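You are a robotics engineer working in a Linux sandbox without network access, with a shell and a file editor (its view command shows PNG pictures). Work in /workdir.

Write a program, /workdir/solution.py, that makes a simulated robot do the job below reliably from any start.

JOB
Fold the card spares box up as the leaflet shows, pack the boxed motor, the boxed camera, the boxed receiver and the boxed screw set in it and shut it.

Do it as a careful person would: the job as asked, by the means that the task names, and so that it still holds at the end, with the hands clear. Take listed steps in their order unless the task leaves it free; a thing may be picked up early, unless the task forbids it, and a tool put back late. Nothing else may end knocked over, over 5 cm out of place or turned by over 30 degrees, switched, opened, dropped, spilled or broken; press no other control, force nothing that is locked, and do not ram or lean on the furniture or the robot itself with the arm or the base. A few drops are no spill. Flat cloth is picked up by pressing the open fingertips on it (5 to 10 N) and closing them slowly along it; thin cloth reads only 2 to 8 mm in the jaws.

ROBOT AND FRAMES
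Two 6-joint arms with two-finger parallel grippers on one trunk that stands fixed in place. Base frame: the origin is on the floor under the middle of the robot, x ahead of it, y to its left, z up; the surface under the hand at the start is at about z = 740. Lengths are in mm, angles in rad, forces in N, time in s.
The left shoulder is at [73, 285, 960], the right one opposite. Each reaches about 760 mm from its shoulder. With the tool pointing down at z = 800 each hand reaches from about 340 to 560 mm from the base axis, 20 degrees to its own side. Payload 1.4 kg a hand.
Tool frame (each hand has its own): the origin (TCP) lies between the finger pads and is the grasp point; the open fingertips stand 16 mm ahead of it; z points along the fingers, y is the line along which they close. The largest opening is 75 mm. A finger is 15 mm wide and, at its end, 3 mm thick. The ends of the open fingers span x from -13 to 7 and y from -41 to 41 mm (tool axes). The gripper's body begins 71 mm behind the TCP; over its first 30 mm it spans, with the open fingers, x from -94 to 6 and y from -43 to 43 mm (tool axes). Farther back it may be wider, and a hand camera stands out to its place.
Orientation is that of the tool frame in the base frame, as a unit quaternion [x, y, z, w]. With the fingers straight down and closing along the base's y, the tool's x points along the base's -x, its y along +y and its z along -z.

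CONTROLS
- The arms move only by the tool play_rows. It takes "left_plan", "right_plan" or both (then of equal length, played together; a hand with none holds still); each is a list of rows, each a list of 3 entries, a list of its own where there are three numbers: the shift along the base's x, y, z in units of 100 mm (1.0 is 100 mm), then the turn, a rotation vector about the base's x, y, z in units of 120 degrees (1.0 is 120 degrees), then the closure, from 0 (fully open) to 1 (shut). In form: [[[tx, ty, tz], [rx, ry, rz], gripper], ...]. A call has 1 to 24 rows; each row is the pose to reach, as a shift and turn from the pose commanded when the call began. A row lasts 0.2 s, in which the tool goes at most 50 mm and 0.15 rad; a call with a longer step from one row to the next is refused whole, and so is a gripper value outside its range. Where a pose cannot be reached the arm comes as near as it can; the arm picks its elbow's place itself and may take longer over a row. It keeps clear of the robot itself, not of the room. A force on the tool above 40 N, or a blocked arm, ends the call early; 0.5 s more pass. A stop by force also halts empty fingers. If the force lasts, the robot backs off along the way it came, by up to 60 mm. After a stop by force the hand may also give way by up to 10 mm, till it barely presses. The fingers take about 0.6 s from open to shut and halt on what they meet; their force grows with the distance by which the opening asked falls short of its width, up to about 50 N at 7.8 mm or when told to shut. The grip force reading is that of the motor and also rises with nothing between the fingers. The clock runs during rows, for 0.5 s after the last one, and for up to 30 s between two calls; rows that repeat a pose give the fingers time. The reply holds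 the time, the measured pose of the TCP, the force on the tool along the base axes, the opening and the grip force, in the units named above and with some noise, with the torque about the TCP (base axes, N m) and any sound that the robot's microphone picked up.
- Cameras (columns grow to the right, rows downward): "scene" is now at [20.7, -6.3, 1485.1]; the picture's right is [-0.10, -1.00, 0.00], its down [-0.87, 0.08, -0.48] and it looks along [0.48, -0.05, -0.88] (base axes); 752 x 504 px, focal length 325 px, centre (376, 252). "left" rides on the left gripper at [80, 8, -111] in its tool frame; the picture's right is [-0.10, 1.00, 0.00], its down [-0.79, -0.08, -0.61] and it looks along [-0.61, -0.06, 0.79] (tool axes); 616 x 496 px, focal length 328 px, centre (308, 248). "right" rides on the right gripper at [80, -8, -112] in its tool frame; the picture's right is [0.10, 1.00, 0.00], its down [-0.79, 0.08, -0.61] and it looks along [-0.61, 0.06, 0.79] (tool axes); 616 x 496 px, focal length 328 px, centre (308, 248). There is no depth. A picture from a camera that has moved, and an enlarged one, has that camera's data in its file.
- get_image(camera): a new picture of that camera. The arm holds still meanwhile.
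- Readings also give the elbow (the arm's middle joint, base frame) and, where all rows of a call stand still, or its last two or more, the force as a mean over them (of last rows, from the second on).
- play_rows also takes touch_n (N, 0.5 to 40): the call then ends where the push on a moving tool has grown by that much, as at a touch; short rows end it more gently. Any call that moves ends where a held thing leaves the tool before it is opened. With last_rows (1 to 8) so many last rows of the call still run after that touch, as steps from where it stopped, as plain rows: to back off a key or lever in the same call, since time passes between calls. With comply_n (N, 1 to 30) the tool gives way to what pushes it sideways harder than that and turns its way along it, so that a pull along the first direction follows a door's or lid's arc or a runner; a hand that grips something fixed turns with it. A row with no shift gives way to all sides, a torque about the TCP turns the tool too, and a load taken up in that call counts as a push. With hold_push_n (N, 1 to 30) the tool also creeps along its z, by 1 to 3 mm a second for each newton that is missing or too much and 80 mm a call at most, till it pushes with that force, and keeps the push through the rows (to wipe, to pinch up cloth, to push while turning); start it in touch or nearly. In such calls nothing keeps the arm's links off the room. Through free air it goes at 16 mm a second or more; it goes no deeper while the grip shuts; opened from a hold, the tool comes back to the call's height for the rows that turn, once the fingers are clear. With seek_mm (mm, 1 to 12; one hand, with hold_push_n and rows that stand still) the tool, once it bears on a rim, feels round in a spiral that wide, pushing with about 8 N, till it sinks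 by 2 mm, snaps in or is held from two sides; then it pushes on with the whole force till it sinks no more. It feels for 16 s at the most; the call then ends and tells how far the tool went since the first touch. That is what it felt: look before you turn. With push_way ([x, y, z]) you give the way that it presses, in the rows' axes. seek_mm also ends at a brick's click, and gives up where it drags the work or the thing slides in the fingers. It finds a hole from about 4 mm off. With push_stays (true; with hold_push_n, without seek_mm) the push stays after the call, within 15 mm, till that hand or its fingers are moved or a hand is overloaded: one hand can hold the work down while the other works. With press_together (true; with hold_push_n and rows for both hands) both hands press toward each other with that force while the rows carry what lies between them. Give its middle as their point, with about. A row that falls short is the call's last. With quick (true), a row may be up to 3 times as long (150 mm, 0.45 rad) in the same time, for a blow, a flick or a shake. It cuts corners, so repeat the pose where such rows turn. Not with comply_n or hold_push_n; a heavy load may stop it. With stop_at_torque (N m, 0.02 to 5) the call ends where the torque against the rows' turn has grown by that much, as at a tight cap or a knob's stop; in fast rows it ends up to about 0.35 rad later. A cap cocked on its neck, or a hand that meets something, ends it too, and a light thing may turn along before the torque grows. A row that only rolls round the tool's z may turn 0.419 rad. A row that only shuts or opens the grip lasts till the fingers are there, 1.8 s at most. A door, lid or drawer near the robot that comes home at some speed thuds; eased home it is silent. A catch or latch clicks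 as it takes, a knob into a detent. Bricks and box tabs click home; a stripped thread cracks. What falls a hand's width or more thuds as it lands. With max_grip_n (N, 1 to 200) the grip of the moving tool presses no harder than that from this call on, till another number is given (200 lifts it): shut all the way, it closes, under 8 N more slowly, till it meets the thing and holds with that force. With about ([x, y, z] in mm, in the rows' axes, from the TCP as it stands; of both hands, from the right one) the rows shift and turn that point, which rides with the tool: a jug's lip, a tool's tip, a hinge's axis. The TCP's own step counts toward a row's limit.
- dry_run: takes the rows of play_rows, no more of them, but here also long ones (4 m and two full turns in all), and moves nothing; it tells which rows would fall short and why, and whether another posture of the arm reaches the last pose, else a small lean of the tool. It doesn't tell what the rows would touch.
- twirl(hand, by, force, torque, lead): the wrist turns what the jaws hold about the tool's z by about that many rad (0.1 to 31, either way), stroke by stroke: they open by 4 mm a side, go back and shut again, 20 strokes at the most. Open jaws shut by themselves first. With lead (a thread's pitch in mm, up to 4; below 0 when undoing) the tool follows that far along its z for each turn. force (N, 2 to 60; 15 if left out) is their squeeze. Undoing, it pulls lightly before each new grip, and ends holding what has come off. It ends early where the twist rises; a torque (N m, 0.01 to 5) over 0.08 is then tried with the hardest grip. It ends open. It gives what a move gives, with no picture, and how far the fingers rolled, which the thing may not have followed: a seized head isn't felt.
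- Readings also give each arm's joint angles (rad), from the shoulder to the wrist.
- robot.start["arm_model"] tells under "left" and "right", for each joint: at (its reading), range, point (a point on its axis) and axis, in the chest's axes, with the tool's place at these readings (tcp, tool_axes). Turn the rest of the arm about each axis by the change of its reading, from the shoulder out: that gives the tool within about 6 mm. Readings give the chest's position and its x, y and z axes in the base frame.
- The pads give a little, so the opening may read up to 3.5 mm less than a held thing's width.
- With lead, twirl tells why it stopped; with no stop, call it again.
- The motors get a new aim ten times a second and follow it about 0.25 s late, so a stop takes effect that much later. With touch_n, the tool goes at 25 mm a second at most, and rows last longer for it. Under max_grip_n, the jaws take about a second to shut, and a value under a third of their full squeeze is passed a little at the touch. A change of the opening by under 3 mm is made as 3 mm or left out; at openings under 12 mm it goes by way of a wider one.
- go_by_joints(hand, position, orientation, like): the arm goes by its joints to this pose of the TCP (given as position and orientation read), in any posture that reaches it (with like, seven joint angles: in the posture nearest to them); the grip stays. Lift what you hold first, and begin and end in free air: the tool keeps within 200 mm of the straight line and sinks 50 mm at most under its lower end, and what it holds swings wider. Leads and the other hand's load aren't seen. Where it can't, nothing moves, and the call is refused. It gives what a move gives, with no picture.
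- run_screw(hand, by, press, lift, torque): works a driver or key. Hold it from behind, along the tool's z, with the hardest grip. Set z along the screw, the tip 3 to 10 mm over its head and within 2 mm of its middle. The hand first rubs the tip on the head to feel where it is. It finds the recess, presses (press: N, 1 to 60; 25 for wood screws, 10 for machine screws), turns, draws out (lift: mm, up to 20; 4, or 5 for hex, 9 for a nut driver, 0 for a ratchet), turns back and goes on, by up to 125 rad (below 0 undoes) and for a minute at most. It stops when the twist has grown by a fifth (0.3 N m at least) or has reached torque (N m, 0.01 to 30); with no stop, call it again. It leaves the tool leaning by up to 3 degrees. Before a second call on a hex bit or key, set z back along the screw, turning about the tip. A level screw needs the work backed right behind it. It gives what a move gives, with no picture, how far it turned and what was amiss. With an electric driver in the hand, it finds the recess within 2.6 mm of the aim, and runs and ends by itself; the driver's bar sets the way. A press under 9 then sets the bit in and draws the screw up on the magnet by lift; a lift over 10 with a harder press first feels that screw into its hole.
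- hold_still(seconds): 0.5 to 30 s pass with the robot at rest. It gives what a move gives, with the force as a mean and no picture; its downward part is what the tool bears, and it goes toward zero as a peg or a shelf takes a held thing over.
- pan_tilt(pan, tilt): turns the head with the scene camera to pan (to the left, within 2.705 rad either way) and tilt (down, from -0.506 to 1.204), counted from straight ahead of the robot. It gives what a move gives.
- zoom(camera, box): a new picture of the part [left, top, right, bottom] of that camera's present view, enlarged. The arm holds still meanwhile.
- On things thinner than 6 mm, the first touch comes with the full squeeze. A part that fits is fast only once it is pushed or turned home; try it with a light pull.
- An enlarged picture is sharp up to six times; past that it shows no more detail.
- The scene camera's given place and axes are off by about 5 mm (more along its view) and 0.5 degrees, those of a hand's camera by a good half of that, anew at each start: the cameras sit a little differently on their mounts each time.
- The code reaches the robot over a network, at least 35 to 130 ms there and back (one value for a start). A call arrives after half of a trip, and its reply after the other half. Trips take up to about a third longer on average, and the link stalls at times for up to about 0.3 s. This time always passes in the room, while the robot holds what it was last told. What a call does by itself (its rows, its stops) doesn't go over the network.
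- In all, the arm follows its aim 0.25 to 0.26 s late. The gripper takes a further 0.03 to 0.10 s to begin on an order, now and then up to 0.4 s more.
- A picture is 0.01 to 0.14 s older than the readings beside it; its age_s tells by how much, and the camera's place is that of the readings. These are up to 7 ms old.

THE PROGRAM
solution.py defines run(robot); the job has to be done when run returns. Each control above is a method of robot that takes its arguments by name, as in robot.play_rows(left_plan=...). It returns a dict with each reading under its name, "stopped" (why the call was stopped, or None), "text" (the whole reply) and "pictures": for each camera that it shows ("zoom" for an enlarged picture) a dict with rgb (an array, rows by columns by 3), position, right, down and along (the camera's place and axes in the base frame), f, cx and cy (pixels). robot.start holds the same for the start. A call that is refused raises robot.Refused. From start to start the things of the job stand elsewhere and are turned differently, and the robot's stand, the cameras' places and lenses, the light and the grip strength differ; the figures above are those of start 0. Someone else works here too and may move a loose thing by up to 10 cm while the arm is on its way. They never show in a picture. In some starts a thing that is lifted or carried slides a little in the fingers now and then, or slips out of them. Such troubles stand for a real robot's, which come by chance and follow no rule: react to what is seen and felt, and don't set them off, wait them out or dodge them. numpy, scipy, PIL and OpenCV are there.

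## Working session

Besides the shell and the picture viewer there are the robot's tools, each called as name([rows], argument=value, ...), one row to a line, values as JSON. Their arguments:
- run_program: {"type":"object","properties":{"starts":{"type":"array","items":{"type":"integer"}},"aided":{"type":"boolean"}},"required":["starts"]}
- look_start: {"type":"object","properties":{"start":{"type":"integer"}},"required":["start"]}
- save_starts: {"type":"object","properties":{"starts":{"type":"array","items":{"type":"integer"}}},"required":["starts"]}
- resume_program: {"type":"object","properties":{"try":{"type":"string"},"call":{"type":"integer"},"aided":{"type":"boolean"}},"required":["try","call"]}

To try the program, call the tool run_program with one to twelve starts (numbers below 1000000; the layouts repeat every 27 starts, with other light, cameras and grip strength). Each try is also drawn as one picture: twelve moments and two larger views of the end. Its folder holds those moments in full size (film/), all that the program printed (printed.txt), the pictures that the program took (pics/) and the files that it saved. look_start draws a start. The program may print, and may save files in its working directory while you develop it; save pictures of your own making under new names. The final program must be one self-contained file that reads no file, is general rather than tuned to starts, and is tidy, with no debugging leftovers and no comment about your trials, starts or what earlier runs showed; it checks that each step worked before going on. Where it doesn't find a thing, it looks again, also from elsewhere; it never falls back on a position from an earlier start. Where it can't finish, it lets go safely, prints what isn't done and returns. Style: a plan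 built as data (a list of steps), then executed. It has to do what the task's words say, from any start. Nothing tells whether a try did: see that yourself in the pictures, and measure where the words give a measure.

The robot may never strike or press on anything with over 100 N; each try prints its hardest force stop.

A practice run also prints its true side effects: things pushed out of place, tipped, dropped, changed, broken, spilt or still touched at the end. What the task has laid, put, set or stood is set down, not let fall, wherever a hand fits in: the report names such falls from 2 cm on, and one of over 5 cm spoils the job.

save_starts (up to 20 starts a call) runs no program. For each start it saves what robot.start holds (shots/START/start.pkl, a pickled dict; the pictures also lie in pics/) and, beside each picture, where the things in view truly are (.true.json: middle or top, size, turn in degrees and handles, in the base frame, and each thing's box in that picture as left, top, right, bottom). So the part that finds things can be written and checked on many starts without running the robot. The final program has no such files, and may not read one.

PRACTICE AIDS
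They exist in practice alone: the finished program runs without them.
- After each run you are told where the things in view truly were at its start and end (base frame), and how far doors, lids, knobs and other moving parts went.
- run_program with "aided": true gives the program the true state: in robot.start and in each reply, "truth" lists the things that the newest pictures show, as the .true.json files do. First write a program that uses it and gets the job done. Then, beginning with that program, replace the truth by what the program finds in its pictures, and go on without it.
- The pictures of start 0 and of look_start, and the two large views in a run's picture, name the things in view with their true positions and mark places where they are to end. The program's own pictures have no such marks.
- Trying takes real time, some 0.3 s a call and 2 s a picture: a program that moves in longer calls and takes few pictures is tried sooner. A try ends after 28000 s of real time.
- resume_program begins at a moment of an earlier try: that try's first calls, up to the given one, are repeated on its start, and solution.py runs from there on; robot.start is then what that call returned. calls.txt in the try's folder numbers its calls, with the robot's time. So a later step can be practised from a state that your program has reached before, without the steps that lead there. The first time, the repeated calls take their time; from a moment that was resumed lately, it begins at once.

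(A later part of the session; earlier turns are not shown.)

```bash
cd /workdir; cat src/55_lid.py; cat dev/e4.py
```

```text
def seat_tabs(work):
    rig, box = work.rig, work.box
    R = box.R @ ry(-rad(12)) @ frame(-Z, -X)
    press_down(rig, {"left": contact(box.at(-72, 0, 49), R, (0, 0, 0), FULL_OPENING)}, 22)
    work.see("pressed", False)
    let_up(rig, ["left"], 50)


def firm_ear(work, hand):
    """Hook a back ear forward and squeeze it against its side, so that it stays clear of the back wall."""
    rig, box, s = work.rig, work.box, SIDE[hand]
    spot = box.at(-35, -50 * s, CARD)
    holder = standing(rig.arm[OTHER[hand]], spot, box.R @ (-s * Y), 25)
    press_down(rig, {OTHER[hand]: contact(spot, holder, (0, 0, 0), 0.0)}, 18)
    lean = np.clip((norm((rig.arm[hand].base - box.at(110, 96 * s, 0))[:2]) - 420) / 5, 5, 30)
    R = box.R @ ry(-rad(lean)) @ frame(-Z, -X)

    def jaws(u, opening):
        return box.at(u + 6 + 31 * np.tan(rad(lean)), 96.5 * s, 14), R, opening

    approach(rig, {hand: jaws(104, 58.0)})
    rig.move({hand: [jaws(42, 58.0)]}, 50, rest=1)
    rig.move({hand: [jaws(42, 0.0)]}, rest=15)
    work.see("ear", False)
    rig.move({hand: [jaws(42, 58.0), jaws(42, 58.0), jaws(85, 58.0)]}, 60)
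    let_up(rig, HANDS, 60)
    work.box = box.folded(hand + " back ear", 88)


def handle(box, push=0.0):
    """The right hand's pose on the front wall."""
    R = box.placing("base")[0] @ rx(rad(37)) @ frame(-Z, -Y)
    return box.at(-73, -25, 17), R, 0.0, -push * Z


def take_box(work):
    rig, box = work.rig, work.box
    pose = (*handle(box)[:2], 40.0)
    approach(rig, {"right": drawn_back(pose, 50)})
    rig.move({"right": [pose]}, 50)
    rig.move({"right": [(*pose[:2], 0.0)]}, rest=4)


def carry_box(work, middle, heading, pitch=0.0):
    box = work.box
    path = [box.moved(box.middle + t * (middle - box.middle), box.heading + t * (heading - box.heading))
            for t in np.linspace(0, 1, 5)]
    work.box = path[-1].pitched(pitch)
    work.rig.move({"right": [lifted(handle(b.pitched(2)), 3) for b in path] + [handle(work.box, 4)]}, 50, rest=2)


def take_flap(work, panel, grip, slope, width=38.0):
    """Pinch a flap with the left hand; the closing jaws bend it up to slope."""
    rig, box = work.rig, work.box
    along, radius, skew, side = grip
    start, depth = box.folds[panel], width - radius
    _, out, _, normal = box.folded(panel, slope).crease(panel)
    R = box.folded(panel, slope).pinch(panel, *grip)[1]

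    def jaws(angle, opening=None, back=0.0):
        edge = box.folded(panel, angle).pinch(panel, along, width + back, skew, side)[0]
        opening = depth * np.tan(rad(slope - angle)) + CARD if opening is None else opening
        return edge - depth * out + (opening - CARD) / 2 * normal, R, opening

    approach(rig, {"left": jaws(start, 46.0, 32)}, max(SAFE_HEIGHT, jaws(start)[0][2] + 25))
    rig.move({"left": [jaws(start, 46.0, 2)]}, 40, rest=1)
    work.see("under " + panel, False)
    midway = jaws((start + slope) / 2)
    rig.move({"left": [(*midway[:2], 34.0)]}, 30, rest=1)
    rig.move({"left": [(*midway[:2], 0.0)]}, rest=5)
    work.box = box.folded(panel, slope)


def bend(work, panel, grip, *stages, pull=2.0):
    """Lead the pinched flap through stages of (its own angle, the back wall's, the lid's); the right hand holds the box."""
    box = work.box
    knots = np.array([(box.folds[panel], box.folds["back wall"], box.folds["lid"]), *stages], float)
    steps = np.concatenate([np.linspace(a, b, 2 + int(np.abs(b - a).max() / 8)) for a, b in zip(knots, knots[1:])])
    boxes = [box.folded(panel, a).folded("back wall", b).folded("lid", c) for a, b, c in steps]
    work.rig.move({"left": [(*b.pinch(panel, *grip), 0.0, pull * b.crease("lid")[1]) for b in boxes]}, 70, rest=2)
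    work.box = boxes[-1]


def bearing(middle, turn):
    """The heading that is turned by so many degrees from the left arm's line of reach."""
    return np.arctan2(middle[1] - 300, middle[0] - 60) + rad(turn)


def raise_lid(work):
    """With the box tipped, put a finger under the left wing; level the box and push back wall and lid upright."""
    rig, box = work.rig, work.box

    def pin(there, force, gap=0.0):
        slope = rad(there.pitch + there.folds["back wall"] + there.folds["lid"])
        R = box.R @ rz(rad(14)) @ rx(-rad(48)) @ frame(-Z, -Y)
        normal = there.crease("lid")[3]
        spot = (FINGER_EDGE, 6.5 * min(1, 2 * slope) * np.sign(R[:, 1] @ -box.R[:, 0]), -30)
        return contact(there.at(212, 129.8, -gap, "left wing"), R, spot, 0.0, force * normal)

    def state(pitch, back, lid):
        return box.pitched(pitch).folded("back wall", back).folded("lid", lid)

    under = pin(box, 0, 14)
    approach(rig, {"left": (under[0] + 45 * box.R[:, 1], *under[1:3])}, under[0][2] + 60)
    rig.move({"left": [under]}, 40)
    work.see("under", False)
    stages = [(state(box.pitch, 0, 0), 0.3), (state(10, 14, 2), 2.5), (state(0, 32, 3), 2.2)]
    rig.move({"left": [pin(*stage) for stage in stages], "right": [handle(b, 5) for b, _ in stages]}, 30)
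    work.see("32", False)
    rig.move({"left": [pin(state(0, back, 3), 2.0) for back in (45, 60, 75, 90)] + [pin(state(0, 90, 22), 3.0)]}, 60, rest=2)
    work.see("upright", False)
    work.peek("lid")
    rig.robot.hold_still(seconds=5)
    rig.move({"left": [pin(state(0, back, 10), force) for back, force in ((80, 1), (65, 0.5), (48, 0), (35, 0))]}, 60)
    pose = rig.goal("left")
    rig.move({"left": [(pose[0] + 45 * box.R[:, 1], *pose[1:3])]}, 80)
    work.box = state(0, 46, 8)


def fold_wing(work, panel):
    s = SIDE[panel.split()[0]]
    grip = (0, 20, min(0, 10 * s), -s)
    take_flap(work, panel, grip, 50)
    work.see("taken", False)
    crease_wing(work, panel, grip)


def crease_wing(work, panel, grip):
    back, lid = work.box.folds["back wall"], work.box.folds["lid"]
    for angles in ((100, 150), (100, 150)):
        bend(work, panel, grip, *[(a, 30, lid) for a in angles])
        work.rig.robot.hold_still(seconds=10)
    work.see("far", False)
    bend(work, panel, grip, (90, back - 6, lid))
    let_go(work, "left", 36.0, 24)


def fold_tuck(work):
    grip, back, lid = (-20, 20, -55, -1), work.box.folds["back wall"], work.box.folds["lid"]
    take_flap(work, "tuck", grip, 45)
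    work.see("taken", False)
    bend(work, "tuck", grip, (90, 26, lid), pull=7)
    work.see("90", False)
    bend(work, "tuck", grip, (135, 26, lid), pull=7)
    work.rig.robot.hold_still(seconds=3)
    work.see("far", False)
    bend(work, "tuck", grip, (75, back, lid), pull=3)
    let_go(work, "left", 36.0)


def shut_lid(work):
    rig, box = work.rig, work.box

    def state(total, tuck=box.folds["tuck"]):
        back = min(89.0, total - np.interp(total, (45, 100), (box.folds["lid"], 12)))
        return box.folded("back wall", back).folded("lid", total - back).folded("tuck", tuck)

    def pusher(total, push, gap=0.0):
        there = state(total)
        normal = there.crease("lid")[3]
        R = box.R @ rz(rad(np.interp(total, (50, 100), (14, 0)))) @ rx(-rad(np.interp(total, (100, 150), (48, 34)))) @ ry(
            rad(np.interp(total, (90, 115, 150), (0, 15, 5)))) @ frame(-Z, -Y)
        share = np.interp(total, (85, 108), (0, 1))
        edge = contact(there.at(240, 93.2, -gap, "lid"), R, (FINGER_EDGE, 8 * np.sign(R[:, 1] @ -box.R[:, 0]), -45), 0.0)[0]
        face = contact(there.at(240, 30, -gap, "lid"), R, leading_spot(R, normal, 5), 0.0)[0]
        return edge + share * (face - edge), R, 0.0, box.R @ vec(-push[0], 0, -push[1])

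    R = box.R @ ry(-rad(18)) @ rx(rad(33)) @ frame(-Z, -Y)

    def tucker(total, tuck, force, gap=0.0):
        there = state(total, tuck)
        normal = there.crease("tuck")[3]
        return contact(there.at(291, -55, -gap, "tuck"), R, leading_spot(R, normal, 5), 0.0, force * normal)

    start = box.folds["back wall"] + box.folds["lid"]
    take_box(work)
    rig.move({"right": [handle(box, 4)]})
    under = pusher(start, (0, 0), 14)
    approach(rig, {"left": (under[0] + 55 * box.R[:, 1], *under[1:3])}, under[0][2] + 60)
    rig.move({"left": [under]}, 40)
    rig.move({"left": [pusher(t, push) for t, push in ((start, (0, 0)), (60, (0.6, -0.4)), (75, (1.3, 0)), (90, (2, 0)), (100, (2.6, 0.5)),
                                                      (108, (2.6, 1.2)), (115, (1.5, 2.8)))]}, 50, rest=2)
    work.see("115", False)
    let_go(work, "right", 30.0, 60)
    work.see("free", False)
    clear = tucker(158, 55, 0, 10)
    rig.travel({"right": (clear[0] + box.R @ vec(-35, -70, 40), *clear[1:3])})
    for totals in ((125, 135), (146, 158)):
        rig.move({"left": [pusher(t, (np.interp(t, (115, 140), (1.2, 0.7)), 2.6)) for t in totals]}, 40, rest=2)
        work.see("total %d" % totals[-1], False)
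    work.mark("low")
    rig.move({"right": [drawn_back(clear, 25), clear]}, 50)
    rig.move({"right": [tucker(158, a, f) for a, f in ((65, 0), (85, 1.5), (105, 3.5))],
              "left": [pusher(158, push) for push in ((0.7, 2.6), (1.5, 3), (2.5, 3.5))]}, 25, rest=3)
    work.see("tucked", False)
    rig.move({"right": [tucker(t, 103, 3.5) for t in (163, 168)], "left": [pusher(t, (2.5, 4)) for t in (163, 168)]}, 25, rest=3)
    work.see("in", False)
    rig.move({"right": [drawn_back(rig.goal("right"), 40)]}, 50)
    rig.move({"left": [pusher(174, (1, 6)), pusher(180, (0, 8)), pusher(180, (0, 18))]}, 25, rest=4)
    work.see("home", False)
    let_up(rig, HANDS, 80)
    work.box = state(180, 90)


# ---------------------------------------------------------------- packing

# Part: (length, width, height), and its place in the box.
PARTS = {
    "boxed motor": ((44, 44, 30), (-26, 38)),
    "boxed camera": ((52, 38, 28), (-28, -36)),
    "boxed receiver": ((54, 34, 20), (30, 38)),
    "boxed screw set": ((48, 34, 22), (30, -36)),
}


def pack(work, name):
    rig, box = work.rig, work.box
    (_, width, height), place = PARTS[name]
    foot, yaw = work.find_part(name)

    def jaws(point, heading, opening):
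        return point + 9 * Z, rz(heading) @ rx(rad(25)) @ frame(-Z, -Y), opening

    there, low = jaws(foot, yaw, width + 24.0), jaws(box.at(*place, CARD - 2), box.heading, 0.0)
    approach(rig, {"right": lifted(there, 40)}, TABLE + 90)
    rig.move({"right": [there]}, 40)
    rig.move({"right": [(*there[:2], 0.0)]}, rest=7, max_grip_n=12)
    work.see("gripped", False)
    rig.move({"right": [lifted((*there[:2], 0.0), 56), lifted(low, 59)]}, 100, rest=1)
    rig.move({"right": [low]}, 35, rest=1)
    work.see("placed", False)
    rig.move({"right": [(*low[:2], width + 12.0)]}, rest=3, max_grip_n=200)
    rig.move({"right": [lifted((*low[:2], width + 12.0), 70)]}, 80)
def experiment(rig, st):
    ONLY[:] = ['back wall', 'lid', 'wing', 'tuck']
    w = Work(rig, st)
    fold_tuck(w); park(rig, ['left']); m = vec(360, 85); carry_box(w, m, rad(0)); let_go(w, 'right', 40); park(rig); w.expect(tuck=65); w.see('tuck'); w.peek('tuck'); w.mark('open')
    for name in ('boxed receiver', 'boxed motor', 'boxed screw set', 'boxed camera'): pack(w, name)
    park(rig); w.see('packed'); w.mark('packed'); dbg(w.off, [(k, t['centre'], t['yaw']) for k, t in SPY.T.items() if k.startswith('boxed')])
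    shut_lid(w); park(rig); w.see('shut'); rig.robot.hold_still(seconds=10); w.see('shut'); w.mark('shut')
```

resume_program(try="039_start1", call=362, aided=true)

```text
start 1: the program ran to its end; ended at 1009 s after 109 calls; force stops 0; side effects: shirt tub was pushed out of place; picture: runs/040_start1/film.png
truly, at the start (base frame, mm): card spares box middle [364.0, 94.0, 741.0], turned -83.0 degrees; boxed motor middle [292.0, -143.0, 759.0], turned -96.0 degrees; card spares box inside top [366.0, 94.0, 743.0], turned -83.0 degrees; boxed camera middle [289.0, -233.0, 758.0], turned -88.0 degrees; boxed receiver middle [384.0, -148.0, 754.0], turned -96.0 degrees; boxed screw set middle [381.0, -238.0, 755.0], turned -88.0 degrees; card spares box right front ear middle [277.0, -36.0, 741.0], turned to -0.0 degrees (shut 90.0, open 0.0); card spares box front wall middle [266.0, 82.0, 741.0], turned to -0.0 degrees (shut 90.0, open 0.0); card spares box wall top middle [240.0, 79.0, 741.0], turned to -0.0 degrees (shut 90.0, open 0.0); card spares box inner wall middle [215.0, 76.0, 741.0], turned to 0.0 degrees (shut 90.0, open 0.0); card spares box right side middle [378.0, -24.0, 741.0], turned to 0.0 degrees (shut 90.0, open 0.0); card spares box left front ear middle [249.0, 200.0, 741.0], turned to -0.0 degrees (shut 90.0, open 0.0); order tray middle [337.0, -191.0, 745.0], turned -92.0 degrees; card spares box left side middle [350.0, 212.0, 741.0], turned to 0.0 degrees (shut 90.0, open 0.0); card spares box right back ear middle [476.0, -12.0, 741.0], turned to 0.0 degrees (shut 90.0, open 0.0); card spares box back wall middle [463.0, 106.0, 741.0], turned to -0.0 degrees (shut 90.0, open 0.0)
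truly, at the end (base frame, mm): card spares box middle [345.0, 171.0, 741.0], turned -82.0 degrees; boxed motor middle [324.0, 197.0, 758.0], turned -82.0 degrees; card spares box inside top [347.0, 171.0, 743.0], turned -82.0 degrees; boxed camera middle [332.0, 35.0, 754.0], turned -92.0 degrees; boxed receiver middle [372.0, 211.0, 753.0], turned -82.0 degrees; boxed screw set middle [392.0, -236.0, 755.0], turned -87.0 degrees; card spares box left side middle [331.0, 267.0, 764.0], turned to 88.8 degrees (shut 90.0, open 0.0); card spares box left back ear middle [404.0, 252.0, 764.0], turned to 98.0 degrees (shut 90.0, open 0.0); card spares box wall top middle [272.0, 160.0, 787.0], turned to 75.5 degrees (shut 90.0, open 0.0); card spares box inner wall middle [276.0, 161.0, 766.0], turned to 103.3 degrees (shut 90.0, open 0.0); card spares box front wall middle [269.0, 160.0, 764.0], turned to 89.6 degrees (shut 90.0, open 0.0); order tray middle [337.0, -191.0, 745.0], turned -92.0 degrees; card spares box left lid wing middle [523.0, 292.0, 771.0], turned to 81.0 degrees (shut 90.0, open 0.0); card spares box back wall middle [443.0, 185.0, 743.0], turned to 3.3 degrees (shut 90.0, open 0.0); card spares box right back ear middle [424.0, 110.0, 763.0], turned to 98.9 degrees (shut 90.0, open 0.0); card spares box right side middle [359.0, 76.0, 764.0], turned to 91.7 degrees (shut 90.0, open 0.0)
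truly, parts that move: card spares box right front ear turns from 90 (shut) to 0 (open) degrees: -0 at the start, -0 to 89.8 on the way, 89.6 at the end; card spares box front wall turns from 90 (shut) to 0 (open) degrees: -0 at the start, -0 to 90.4 on the way, 89.6 at the end; card spares box wall top turns from 90 (shut) to 0 (open) degrees: -0 at the start, -0 to 80 on the way, 75.5 at the end; card spares box inner wall turns from 90 (shut) to 0 (open) degrees: 0 at the start, 0 to 104.1 on the way, 103.3 at the end; card spares box right side turns from 90 (shut) to 0 (open) degrees: 0 at the start, 0 to 91.7 on the way, 91.7 at the end; card spares box left front ear turns from 90 (shut) to 0 (open) degrees: -0 at the start, -0 to -0 on the way, -0 at the end; card spares box left side turns from 90 (shut) to 0 (open) degrees: 0 at the start, 0 to 88.9 on the way, 88.8 at the end; card spares box right back ear turns from 90 (shut) to 0 (open) degrees: 0 at the start, 0 to 99.2 on the way, 98.9 at the end
```

```bash
cd /workdir; cat src/10_math.py src/20_arm.py src/25_box.py
```

```text
import cv2
import numpy as np
from scipy.ndimage import map_coordinates
from scipy.optimize import least_squares
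from scipy.spatial.transform import Rotation

# ---------------------------------------------------------------- geometry

X, Y, Z = np.eye(3)
rad, deg = np.radians, np.degrees
TABLE = 740.0


class Failed(Exception):
    """A step could not be done."""


def vec(*values):
    return np.array(values, float)


def norm(v):
    return float(np.linalg.norm(v))


def unit(v):
    return np.asarray(v, float) / max(norm(v), 1e-9)


def expm(v):
    return cv2.Rodrigues(np.asarray(v, float))[0]


def logm(R):
    return Rotation.from_matrix(R).as_rotvec()


def rx(a):
    return expm(X * a)


def ry(a):
    return expm(Y * a)


def rz(a):
    return expm(Z * a)


def frame(z, x):
    """Tool orientation with the fingers along z and the camera side toward x."""
    z = unit(z)
    x = unit(np.asarray(x, float) - z * np.dot(x, z))
    return np.column_stack([x, np.cross(z, x), z])


DOWN = frame(-Z, -X)


# ---------------------------------------------------------------- arms

HANDS = ("left", "right")
SIDE = {"left": 1.0, "right": -1.0}
OTHER = {"left": "right", "right": "left"}
JOINT_LOW = vec(-2.583, -1.536, 0.42, -1.536, 0.035, -2.059)
JOINT_HIGH = vec(3.019, 2.059, 3.054, 1.536, 3.107, 2.059)
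TOOL_AT_ZERO = np.array([[0.0, 0, 1], [0, 1, 0], [-1, 0, 0]])
WRIST_TO_TCP = vec(44, 0, 166.3)
TCP_TO_TIP = vec(0, 0, 16)
FULL_OPENING = 75.0
JOINT_GIVE = 1e-3 / vec(80, 80, 80, 12, 12, 10)
WRIST_FLEX = vec(0, 0, 0, 0.11, 0.11, 0)
NO_PUSH = np.zeros(3)


def chain(hand, q):
    """TCP position and orientation, and each joint's point and axis."""
    s = -SIDE[hand]
    base = vec(60, 300 * SIDE[hand], 960)
    R0 = rz(s * q[0])
    R1 = R0 @ ry(q[1])
    R2 = R1 @ ry(q[2] - np.pi / 2)
    R3 = R2 @ ry(q[3])
    R4 = R3 @ rz(-s * (q[4] - np.pi / 2))
    R = R4 @ rx(s * q[5]) @ TOOL_AT_ZERO
    shoulder = base + 20 * R0[:, 0]
    elbow = shoulder + 264 * R1[:, 2]
    forearm = elbow + R2 @ vec(245, 0, 60)
    wrist = forearm + 74 * R3[:, 0]
    points = np.array([base, shoulder, elbow, forearm, wrist, wrist])
    axes = np.array([s * Z, R0[:, 1], R0[:, 1], R0[:, 1], -s * R3[:, 2], s * R4[:, 0]])
    return wrist + R @ WRIST_TO_TCP, R, points, axes


def inverse(hand, p, R):
    """Joint angles for a TCP pose; beyond reach the elbow comes out straight."""
    s = -SIDE[hand]
    w = p - R @ WRIST_TO_TCP - vec(60, 300 * SIDE[hand], 960)
    yaw = np.arctan2(w[1], w[0])
    M = rz(-yaw) @ R @ TOOL_AT_ZERO.T
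    pitch, swing = np.arctan2(-M[2, 0], M[0, 0]), np.arcsin(np.clip(M[1, 0], -1, 1))
    M = rz(-swing) @ ry(-pitch) @ M
    out, up = np.hypot(w[0], w[1]) - 20 - 74 * np.cos(pitch), w[2] + 74 * np.sin(pitch)
    a, b, d = 264.0, np.hypot(245, 60), np.hypot(out, up)
    q1 = np.arctan2(out, up) - np.arccos(np.clip((a * a + d * d - b * b) / (2 * a * d), -1, 1))
    q2 = np.pi - np.arccos(np.clip((a * a + b * b - d * d) / (2 * a * b), -1, 1)) + np.arctan2(60, 245)
    return vec(s * yaw, q1, q2, pitch - q1 - q2 + np.pi / 2, np.pi / 2 - s * swing,
               s * np.arctan2(M[2, 1], M[1, 1]))


def slack(q):
    """How far the nearest joint is from its end, in rad."""
    return float(np.minimum(q - JOINT_LOW, JOINT_HIGH - q).min())


class Arm:
    """One arm: where its fingertips truly are, and how its joints trail their aim.

    error holds joint offsets (6), base turn (3) and shift (3), camera turn (3)
    and shift (3), and the wrist's droop under its own weight.
    """

    ERROR_MEAN = np.r_[np.zeros(18), rad(0.55)]
    ERROR_SPREAD = np.r_[rad([0.2, 0.5, 0.6, 5, 3, 3]), rad([0.7, 0.7, 1.0]), 25, 15, 6,
                         rad([0.3] * 3), 2.5, 2.5, 3, rad(0.15)]

    def __init__(self, hand, start):
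        self.hand = hand
        self.base = vec(60, 300 * SIDE[hand], 900)
        self.error = self.ERROR_MEAN.copy()
        self.read(start)
        p, R = chain(hand, self.q)[:2]
        self.aim = (p, R)
        self.goal, self.strained, self.push = self.q.copy(), self.q.copy(), NO_PUSH
        self.opening = float(start[hand + "_width"])
        self.way, self.astray = np.zeros(6), False
        self.band = rad([0.35, 1.6, 0.85, 0.9, 0.9, 0.9])
        self.bias = np.zeros(6)
        lens = Camera.of(start["pictures"][hand])
        self.mount = (R.T @ (lens.p - p), R.T @ lens.R)

    def read(self, reply):
        q = np.delete(np.array(reply[self.hand + "_joint angles"], float), 2)
        p, _, points, axes = chain(self.hand, q)
        jacobian = np.cross(axes, p - points).T
        miss = np.array(reply[self.hand + "_position"]) - p
        self.q = q + jacobian.T @ np.linalg.solve(jacobian @ jacobian.T + 1e4 * np.eye(3), miss)
        self.width, self.grip = float(reply[self.hand + "_width"]), float(reply[self.hand + "_finger_force"])
        self.force = np.array(reply[self.hand + "_force"], float)

    def offsets(self, q, error):
        _, R, points, axes = chain(self.hand, q)
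        hand_mass = points[4] + 59 * R[:, 2]
        link_mass = (points[3] + points[4]) / 2
        droop = np.zeros(6)
        droop[3] = np.cross(hand_mass - points[3] + 0.45 * (link_mass - points[3]), -Z) @ axes[3]
        droop[4] = np.cross(hand_mass - points[4], -Z) @ axes[4]
        return error[:6] + error[18] * 0.00981 * droop

    def pose(self, q=None, error=None):
        """True pose of the point midway between the fingertips."""
        q = self.q + WRIST_FLEX * (self.q - self.strained) if q is None else q
        error = self.error if error is None else error
        p, R = chain(self.hand, q + self.offsets(q, error))[:2]
        lean = expm(error[6:9])
        return self.base + lean @ (p + R @ TCP_TO_TIP - self.base) + error[9:12], lean @ R

    def joints(self, tip, R):
        """Joint readings at which the fingertips truly have this pose."""
        lean = expm(self.error[6:9]).T
        p = self.base + lean @ (tip - R @ TCP_TO_TIP - self.error[9:12] - self.base)
        q = inverse(self.hand, p, lean @ R)
        return q - self.offsets(q, self.error)

    def lens(self, q=None, error=None):
        """True pose of the hand camera."""
        error = self.error if error is None else error
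        tip, R = self.pose(q, error)
        return tip + R @ (self.mount[0] + error[15:18] - TCP_TO_TIP), R @ expm(error[12:15]) @ self.mount[1]

    def lead(self, q, push):
        """The aim that draws the joints to q against their friction, the fingertips pushing with that force."""
        self.goal, self.push = q, push
        p, R, points, axes = chain(self.hand, q)
        q = q + JOINT_GIVE * (1 + WRIST_FLEX) * (np.cross(axes, p + R @ TCP_TO_TIP - points) @ push)
        self.way = np.clip(self.way + (q - self.strained) / rad(0.12), -1, 1)
        self.strained = q
        aim = np.clip(q + self.way * self.band + self.bias, JOINT_LOW - 0.05 * np.eye(6)[2] + 0.02, JOINT_HIGH - 0.02)
        return chain(self.hand, aim)[:2]

    def halt(self):
        """A call has ended early, so the aim is known only roughly."""
        self.aim, self.way, self.push = chain(self.hand, self.q)[:2], np.zeros(6), NO_PUSH
        self.goal = self.strained = self.q.copy()
        self.astray = True

    def learn(self):
        """After a move through free air, adapt to what each joint fell short by."""
        if self.astray:
            (p, R), (wanted_p, wanted_R) = chain(self.hand, self.q)[:2], chain(self.hand, self.goal)[:2]
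            self.aim = (self.aim[0] + p - wanted_p, R @ wanted_R.T @ self.aim[1])
            self.goal, self.strained, self.astray = self.q.copy(), self.q.copy(), False
            return
        short = np.clip(self.goal - self.q, -rad(1), rad(1)) * (np.abs(self.way) > 0.99)
        self.band = np.clip(self.band + 0.2 * short * self.way, rad(0.1), rad(2.5))
        self.bias += 0.15 * short


class Rig:
    """Both arms and the cameras, in true coordinates."""

    def __init__(self, robot):
        self.robot = robot
        self.arm = {hand: Arm(hand, robot.start) for hand in HANDS}
        self.scene = Camera.of(robot.start["pictures"]["scene"])
        self.heard = []

    def note(self, reply):
        for arm in self.arm.values():
            arm.read(reply)
        return reply

    def send(self, rows, **options):
        """Play rows of (joint angles, opening, push) for one or both hands; False if stopped."""
        aims = {hand: [(*self.arm[hand].lead(q, push), opening, push) for q, opening, push in rows[hand]]
                for hand in rows}
        last = {hand: (*self.arm[hand].aim, self.arm[hand].opening, NO_PUSH) for hand in rows}
        aims = subdivide(last, aims, 49.0, 0.148)
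        for first in range(0, len(next(iter(aims.values()))), 24):
            plans = {}
            for hand in rows:
                arm, part = self.arm[hand], aims[hand][first:first + 24]
                plans[hand + "_plan"] = [
                    [((p - arm.aim[0]) / 100).tolist(), (logm(R @ arm.aim[1].T) / rad(120)).tolist(),
                     float(np.clip(1 - opening / FULL_OPENING, 0, 1))] for p, R, opening, _ in part]
                arm.aim, arm.opening = part[-1][:2], part[-1][2]
            reply = self.note(self.robot.play_rows(**plans, **options))
            if reply["stopped"] or "out of reach" in reply["text"]:
                for hand in HANDS if reply["stopped"] else rows:
                    self.arm[hand].halt()
                return False
        return True

    def goal(self, hand):
        arm = self.arm[hand]
        return (*arm.pose(arm.goal), arm.opening, arm.push)

    def move(self, paths, speed=150.0, rest=0, **options):
        """Lead the fingertips through (point, orientation, opening, push); None keeps the value before."""
        dense = subdivide({hand: self.goal(hand) for hand in paths}, paths, speed * 0.2, min(0.11, speed / 500))
        rows = {hand: [(self.arm[hand].joints(p, R), *more) for p, R, *more in dense[hand]] for hand in paths}
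        return self.send({hand: r + r[-1:] * rest for hand, r in rows.items()}, **options)

    def travel(self, goals, speed=200.0):
        """Go straight to poses in free air, turning each wrist the way its joints allow."""
        paths = {}
        for hand, (p, R, opening, *_) in goals.items():
            arm = self.arm[hand]
            p0, q0, q1 = self.goal(hand)[0], arm.goal, arm.joints(p, R)
            paths[hand] = [(p0 + t * (p - p0), arm.pose(q0 + t * (q1 - q0))[1], opening)
                           for t in (0.2, 0.4, 0.6, 0.8, 0.94, 0.985, 1)]
        done = self.move(paths, speed)
        if done:
            for hand in goals:
                self.arm[hand].learn()
        return done

    def look(self, hand):
        """A picture of a hand camera, with that camera's true pose."""
        picture = self.robot.get_image(camera=hand)["pictures"][hand]
        return Camera.of(picture).placed(*self.arm[hand].lens())

    def overview(self, points):
        """An enlarged picture of the scene camera that holds these points."""
        height, width = self.scene.rgb.shape[:2]
        pixels = self.scene.project(np.asarray(points, float))
        size = vec(width, height)
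        half = size * min(0.5, max(np.max(np.ptp(pixels, axis=0) / size) / 2, 1 / 12))
        middle = np.clip((pixels.min(0) + pixels.max(0)) / 2, half, size - half)
        box = [int(round(v)) for v in np.r_[middle - half, middle + half]]
        picture = self.robot.zoom(camera="scene", box=box)["pictures"]["zoom"]
        return Camera.of(picture).placed(self.scene.p, self.scene.R)


def subdivide(start, paths, shift, turn):
    """Fill in equally long lists of poses so that no step exceeds shift and turn."""
    dense = {hand: [] for hand in paths}
    for poses in zip(*paths.values()):
        end = {hand: tuple(old if new is None else new for new, old in zip((*pose, NO_PUSH), start[hand]))
               for hand, pose in zip(paths, poses)}
        steps = {hand: (end[hand][0] - start[hand][0], logm(end[hand][1] @ start[hand][1].T),
                        end[hand][3] - start[hand][3]) for hand in paths}
        count = max(1, *(int(np.ceil(max(norm(d) / shift, norm(w) / turn, norm(f) / shift)))
                         for d, w, f in steps.values()))
        for hand, (d, w, f) in steps.items():
            p, R, opening, push = start[hand]
            dense[hand] += [(p + t * d, expm(t * w) @ R, opening + t * (end[hand][2] - opening), push + t * f)
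                            for t in np.arange(1, count + 1) / count]
        start = end
    return dense




# ---------------------------------------------------------------- the box
# Box coordinates: u from the front wall toward the lid, v to the left, w up from the table.

CARD = 3.0
HINGE_LEVEL = 1.5


def both_halves(half):
    return half + [(u, -v) for u, v in half[::-1]]


# Panel: (panel that it hangs on, middle of its crease, way out from the crease, outline when flat).
PANELS = {
    "base": (None, (0, 0), (1, 0), both_halves([(76.5, 96.5), (-76.5, 96.5)])),
    "front wall": ("base", (-76.5, 0), (-1, 0), both_halves([(-76.5, 98.3), (-121.7, 98.3)])),
    "wall top": ("front wall", (-121.7, 0), (-1, 0), both_halves([(-121.7, 94.4), (-128.6, 94.4)])),
    "inner wall": ("wall top", (-128.6, 0), (-1, 0), both_halves(
        [(-128.6, 94.1), (-172.4, 91.4), (-172.4, 71), (-175.4, 69.5), (-175.4, 37.5), (-172.4, 36)])),
    "back wall": ("base", (76.5, 0), (1, 0), both_halves([(122.7, 97.2), (76.5, 97.2)])),
    "lid": ("back wall", (122.7, 0), (1, 0), both_halves([(265.3, 93.2), (122.7, 93.2)])),
    "tuck": ("lid", (265.3, 0), (1, 0), both_halves([(303, 76.3), (265.3, 87.6)])),
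}
for _hand, _s in SIDE.items():
    for _name, _parent, (_u, _v), (_du, _dv), _outline in [
        ("side", "base", (0, 96.5), (0, 1), [(73.3, 96.5), (73.3, 142.1), (-73.3, 142.1), (-73.3, 96.5)]),
        ("front ear", _hand + " side", (-73.3, 120), (-1, 0),
         [(-73.3, 100.2), (-73.3, 140.3), (-112.5, 140.3), (-132.7, 130.3), (-132.7, 100.2)]),
        ("back ear", _hand + " side", (73.3, 120), (1, 0),
         [(126.2, 100.2), (126.2, 130.3), (106.5, 140.3), (73.3, 140.3), (73.3, 100.2)]),
        ("wing", "lid", (207, 91.5), (0, 1), [(260, 91.5), (245, 129.8), (169.3, 129.8), (152, 120.8), (139, 111),
                                             (130, 100), (127.5, 91.5)]),
    ]:
        PANELS[_hand + " " + _name] = (_parent, (_u, _s * _v), (_du, _s * _dv),
                                      [(u, _s * v) for u, v in _outline][::int(_s)])


class Box:
    """Where the box lies, and by how many degrees each crease is folded."""

    def __init__(self, middle, heading, folds=None, pitch=0.0):
        self.middle, self.heading, self.pitch = np.array(middle, float), heading, pitch
        self.folds = dict(folds or dict.fromkeys(PANELS, 0.0))
        self.R = rz(heading)

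    def folded(self, panel, angle):
        return Box(self.middle, self.heading, {**self.folds, panel: angle}, self.pitch)

    def moved(self, middle, heading):
        return Box(middle, heading, self.folds, self.pitch)

    def pitched(self, angle):
        """The box tipped forward over the foot of its front wall."""
        return Box(self.middle, self.heading, self.folds, angle)

    def placing(self, panel):
        """Turn and shift that take a panel's flat coordinates to where it is."""
        parent, crease, out, _ = PANELS[panel]
        if parent is None:
            R, foot = self.R @ ry(-rad(self.pitch)), vec(-78, 0, 0)
            return R, vec(*self.middle, TABLE) + self.R @ foot - R @ foot
        R, p = self.placing(parent)
        turn, pivot = expm(np.cross(vec(*out, 0), Z) * rad(self.folds[panel])), vec(*crease, HINGE_LEVEL)
        return R @ turn, p + R @ (pivot - turn @ pivot)

    def at(self, u, v, w, panel="base"):
        R, p = self.placing(panel)
        return p + R @ vec(u, v, w)

    def crease(self, panel):
        """A panel's own frame: its crease's middle, the way out, the crease's axis, and its inner face's normal."""
        R, p = self.placing(panel)
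        out = vec(*PANELS[panel][2], 0)
        return p + R @ vec(*PANELS[panel][1], HINGE_LEVEL), R @ out, R @ np.cross(out, Z), R[:, 2]

    def pinch(self, panel, along, radius, skew, side):
        """Pose of fingers that hold a panel by its faces; skew leans the hand along the crease."""
        middle, out, axis, _ = self.crease(panel)
        return middle + along * axis + radius * out, frame(-np.cos(rad(skew)) * out - np.sin(rad(skew)) * axis, side * axis)
```

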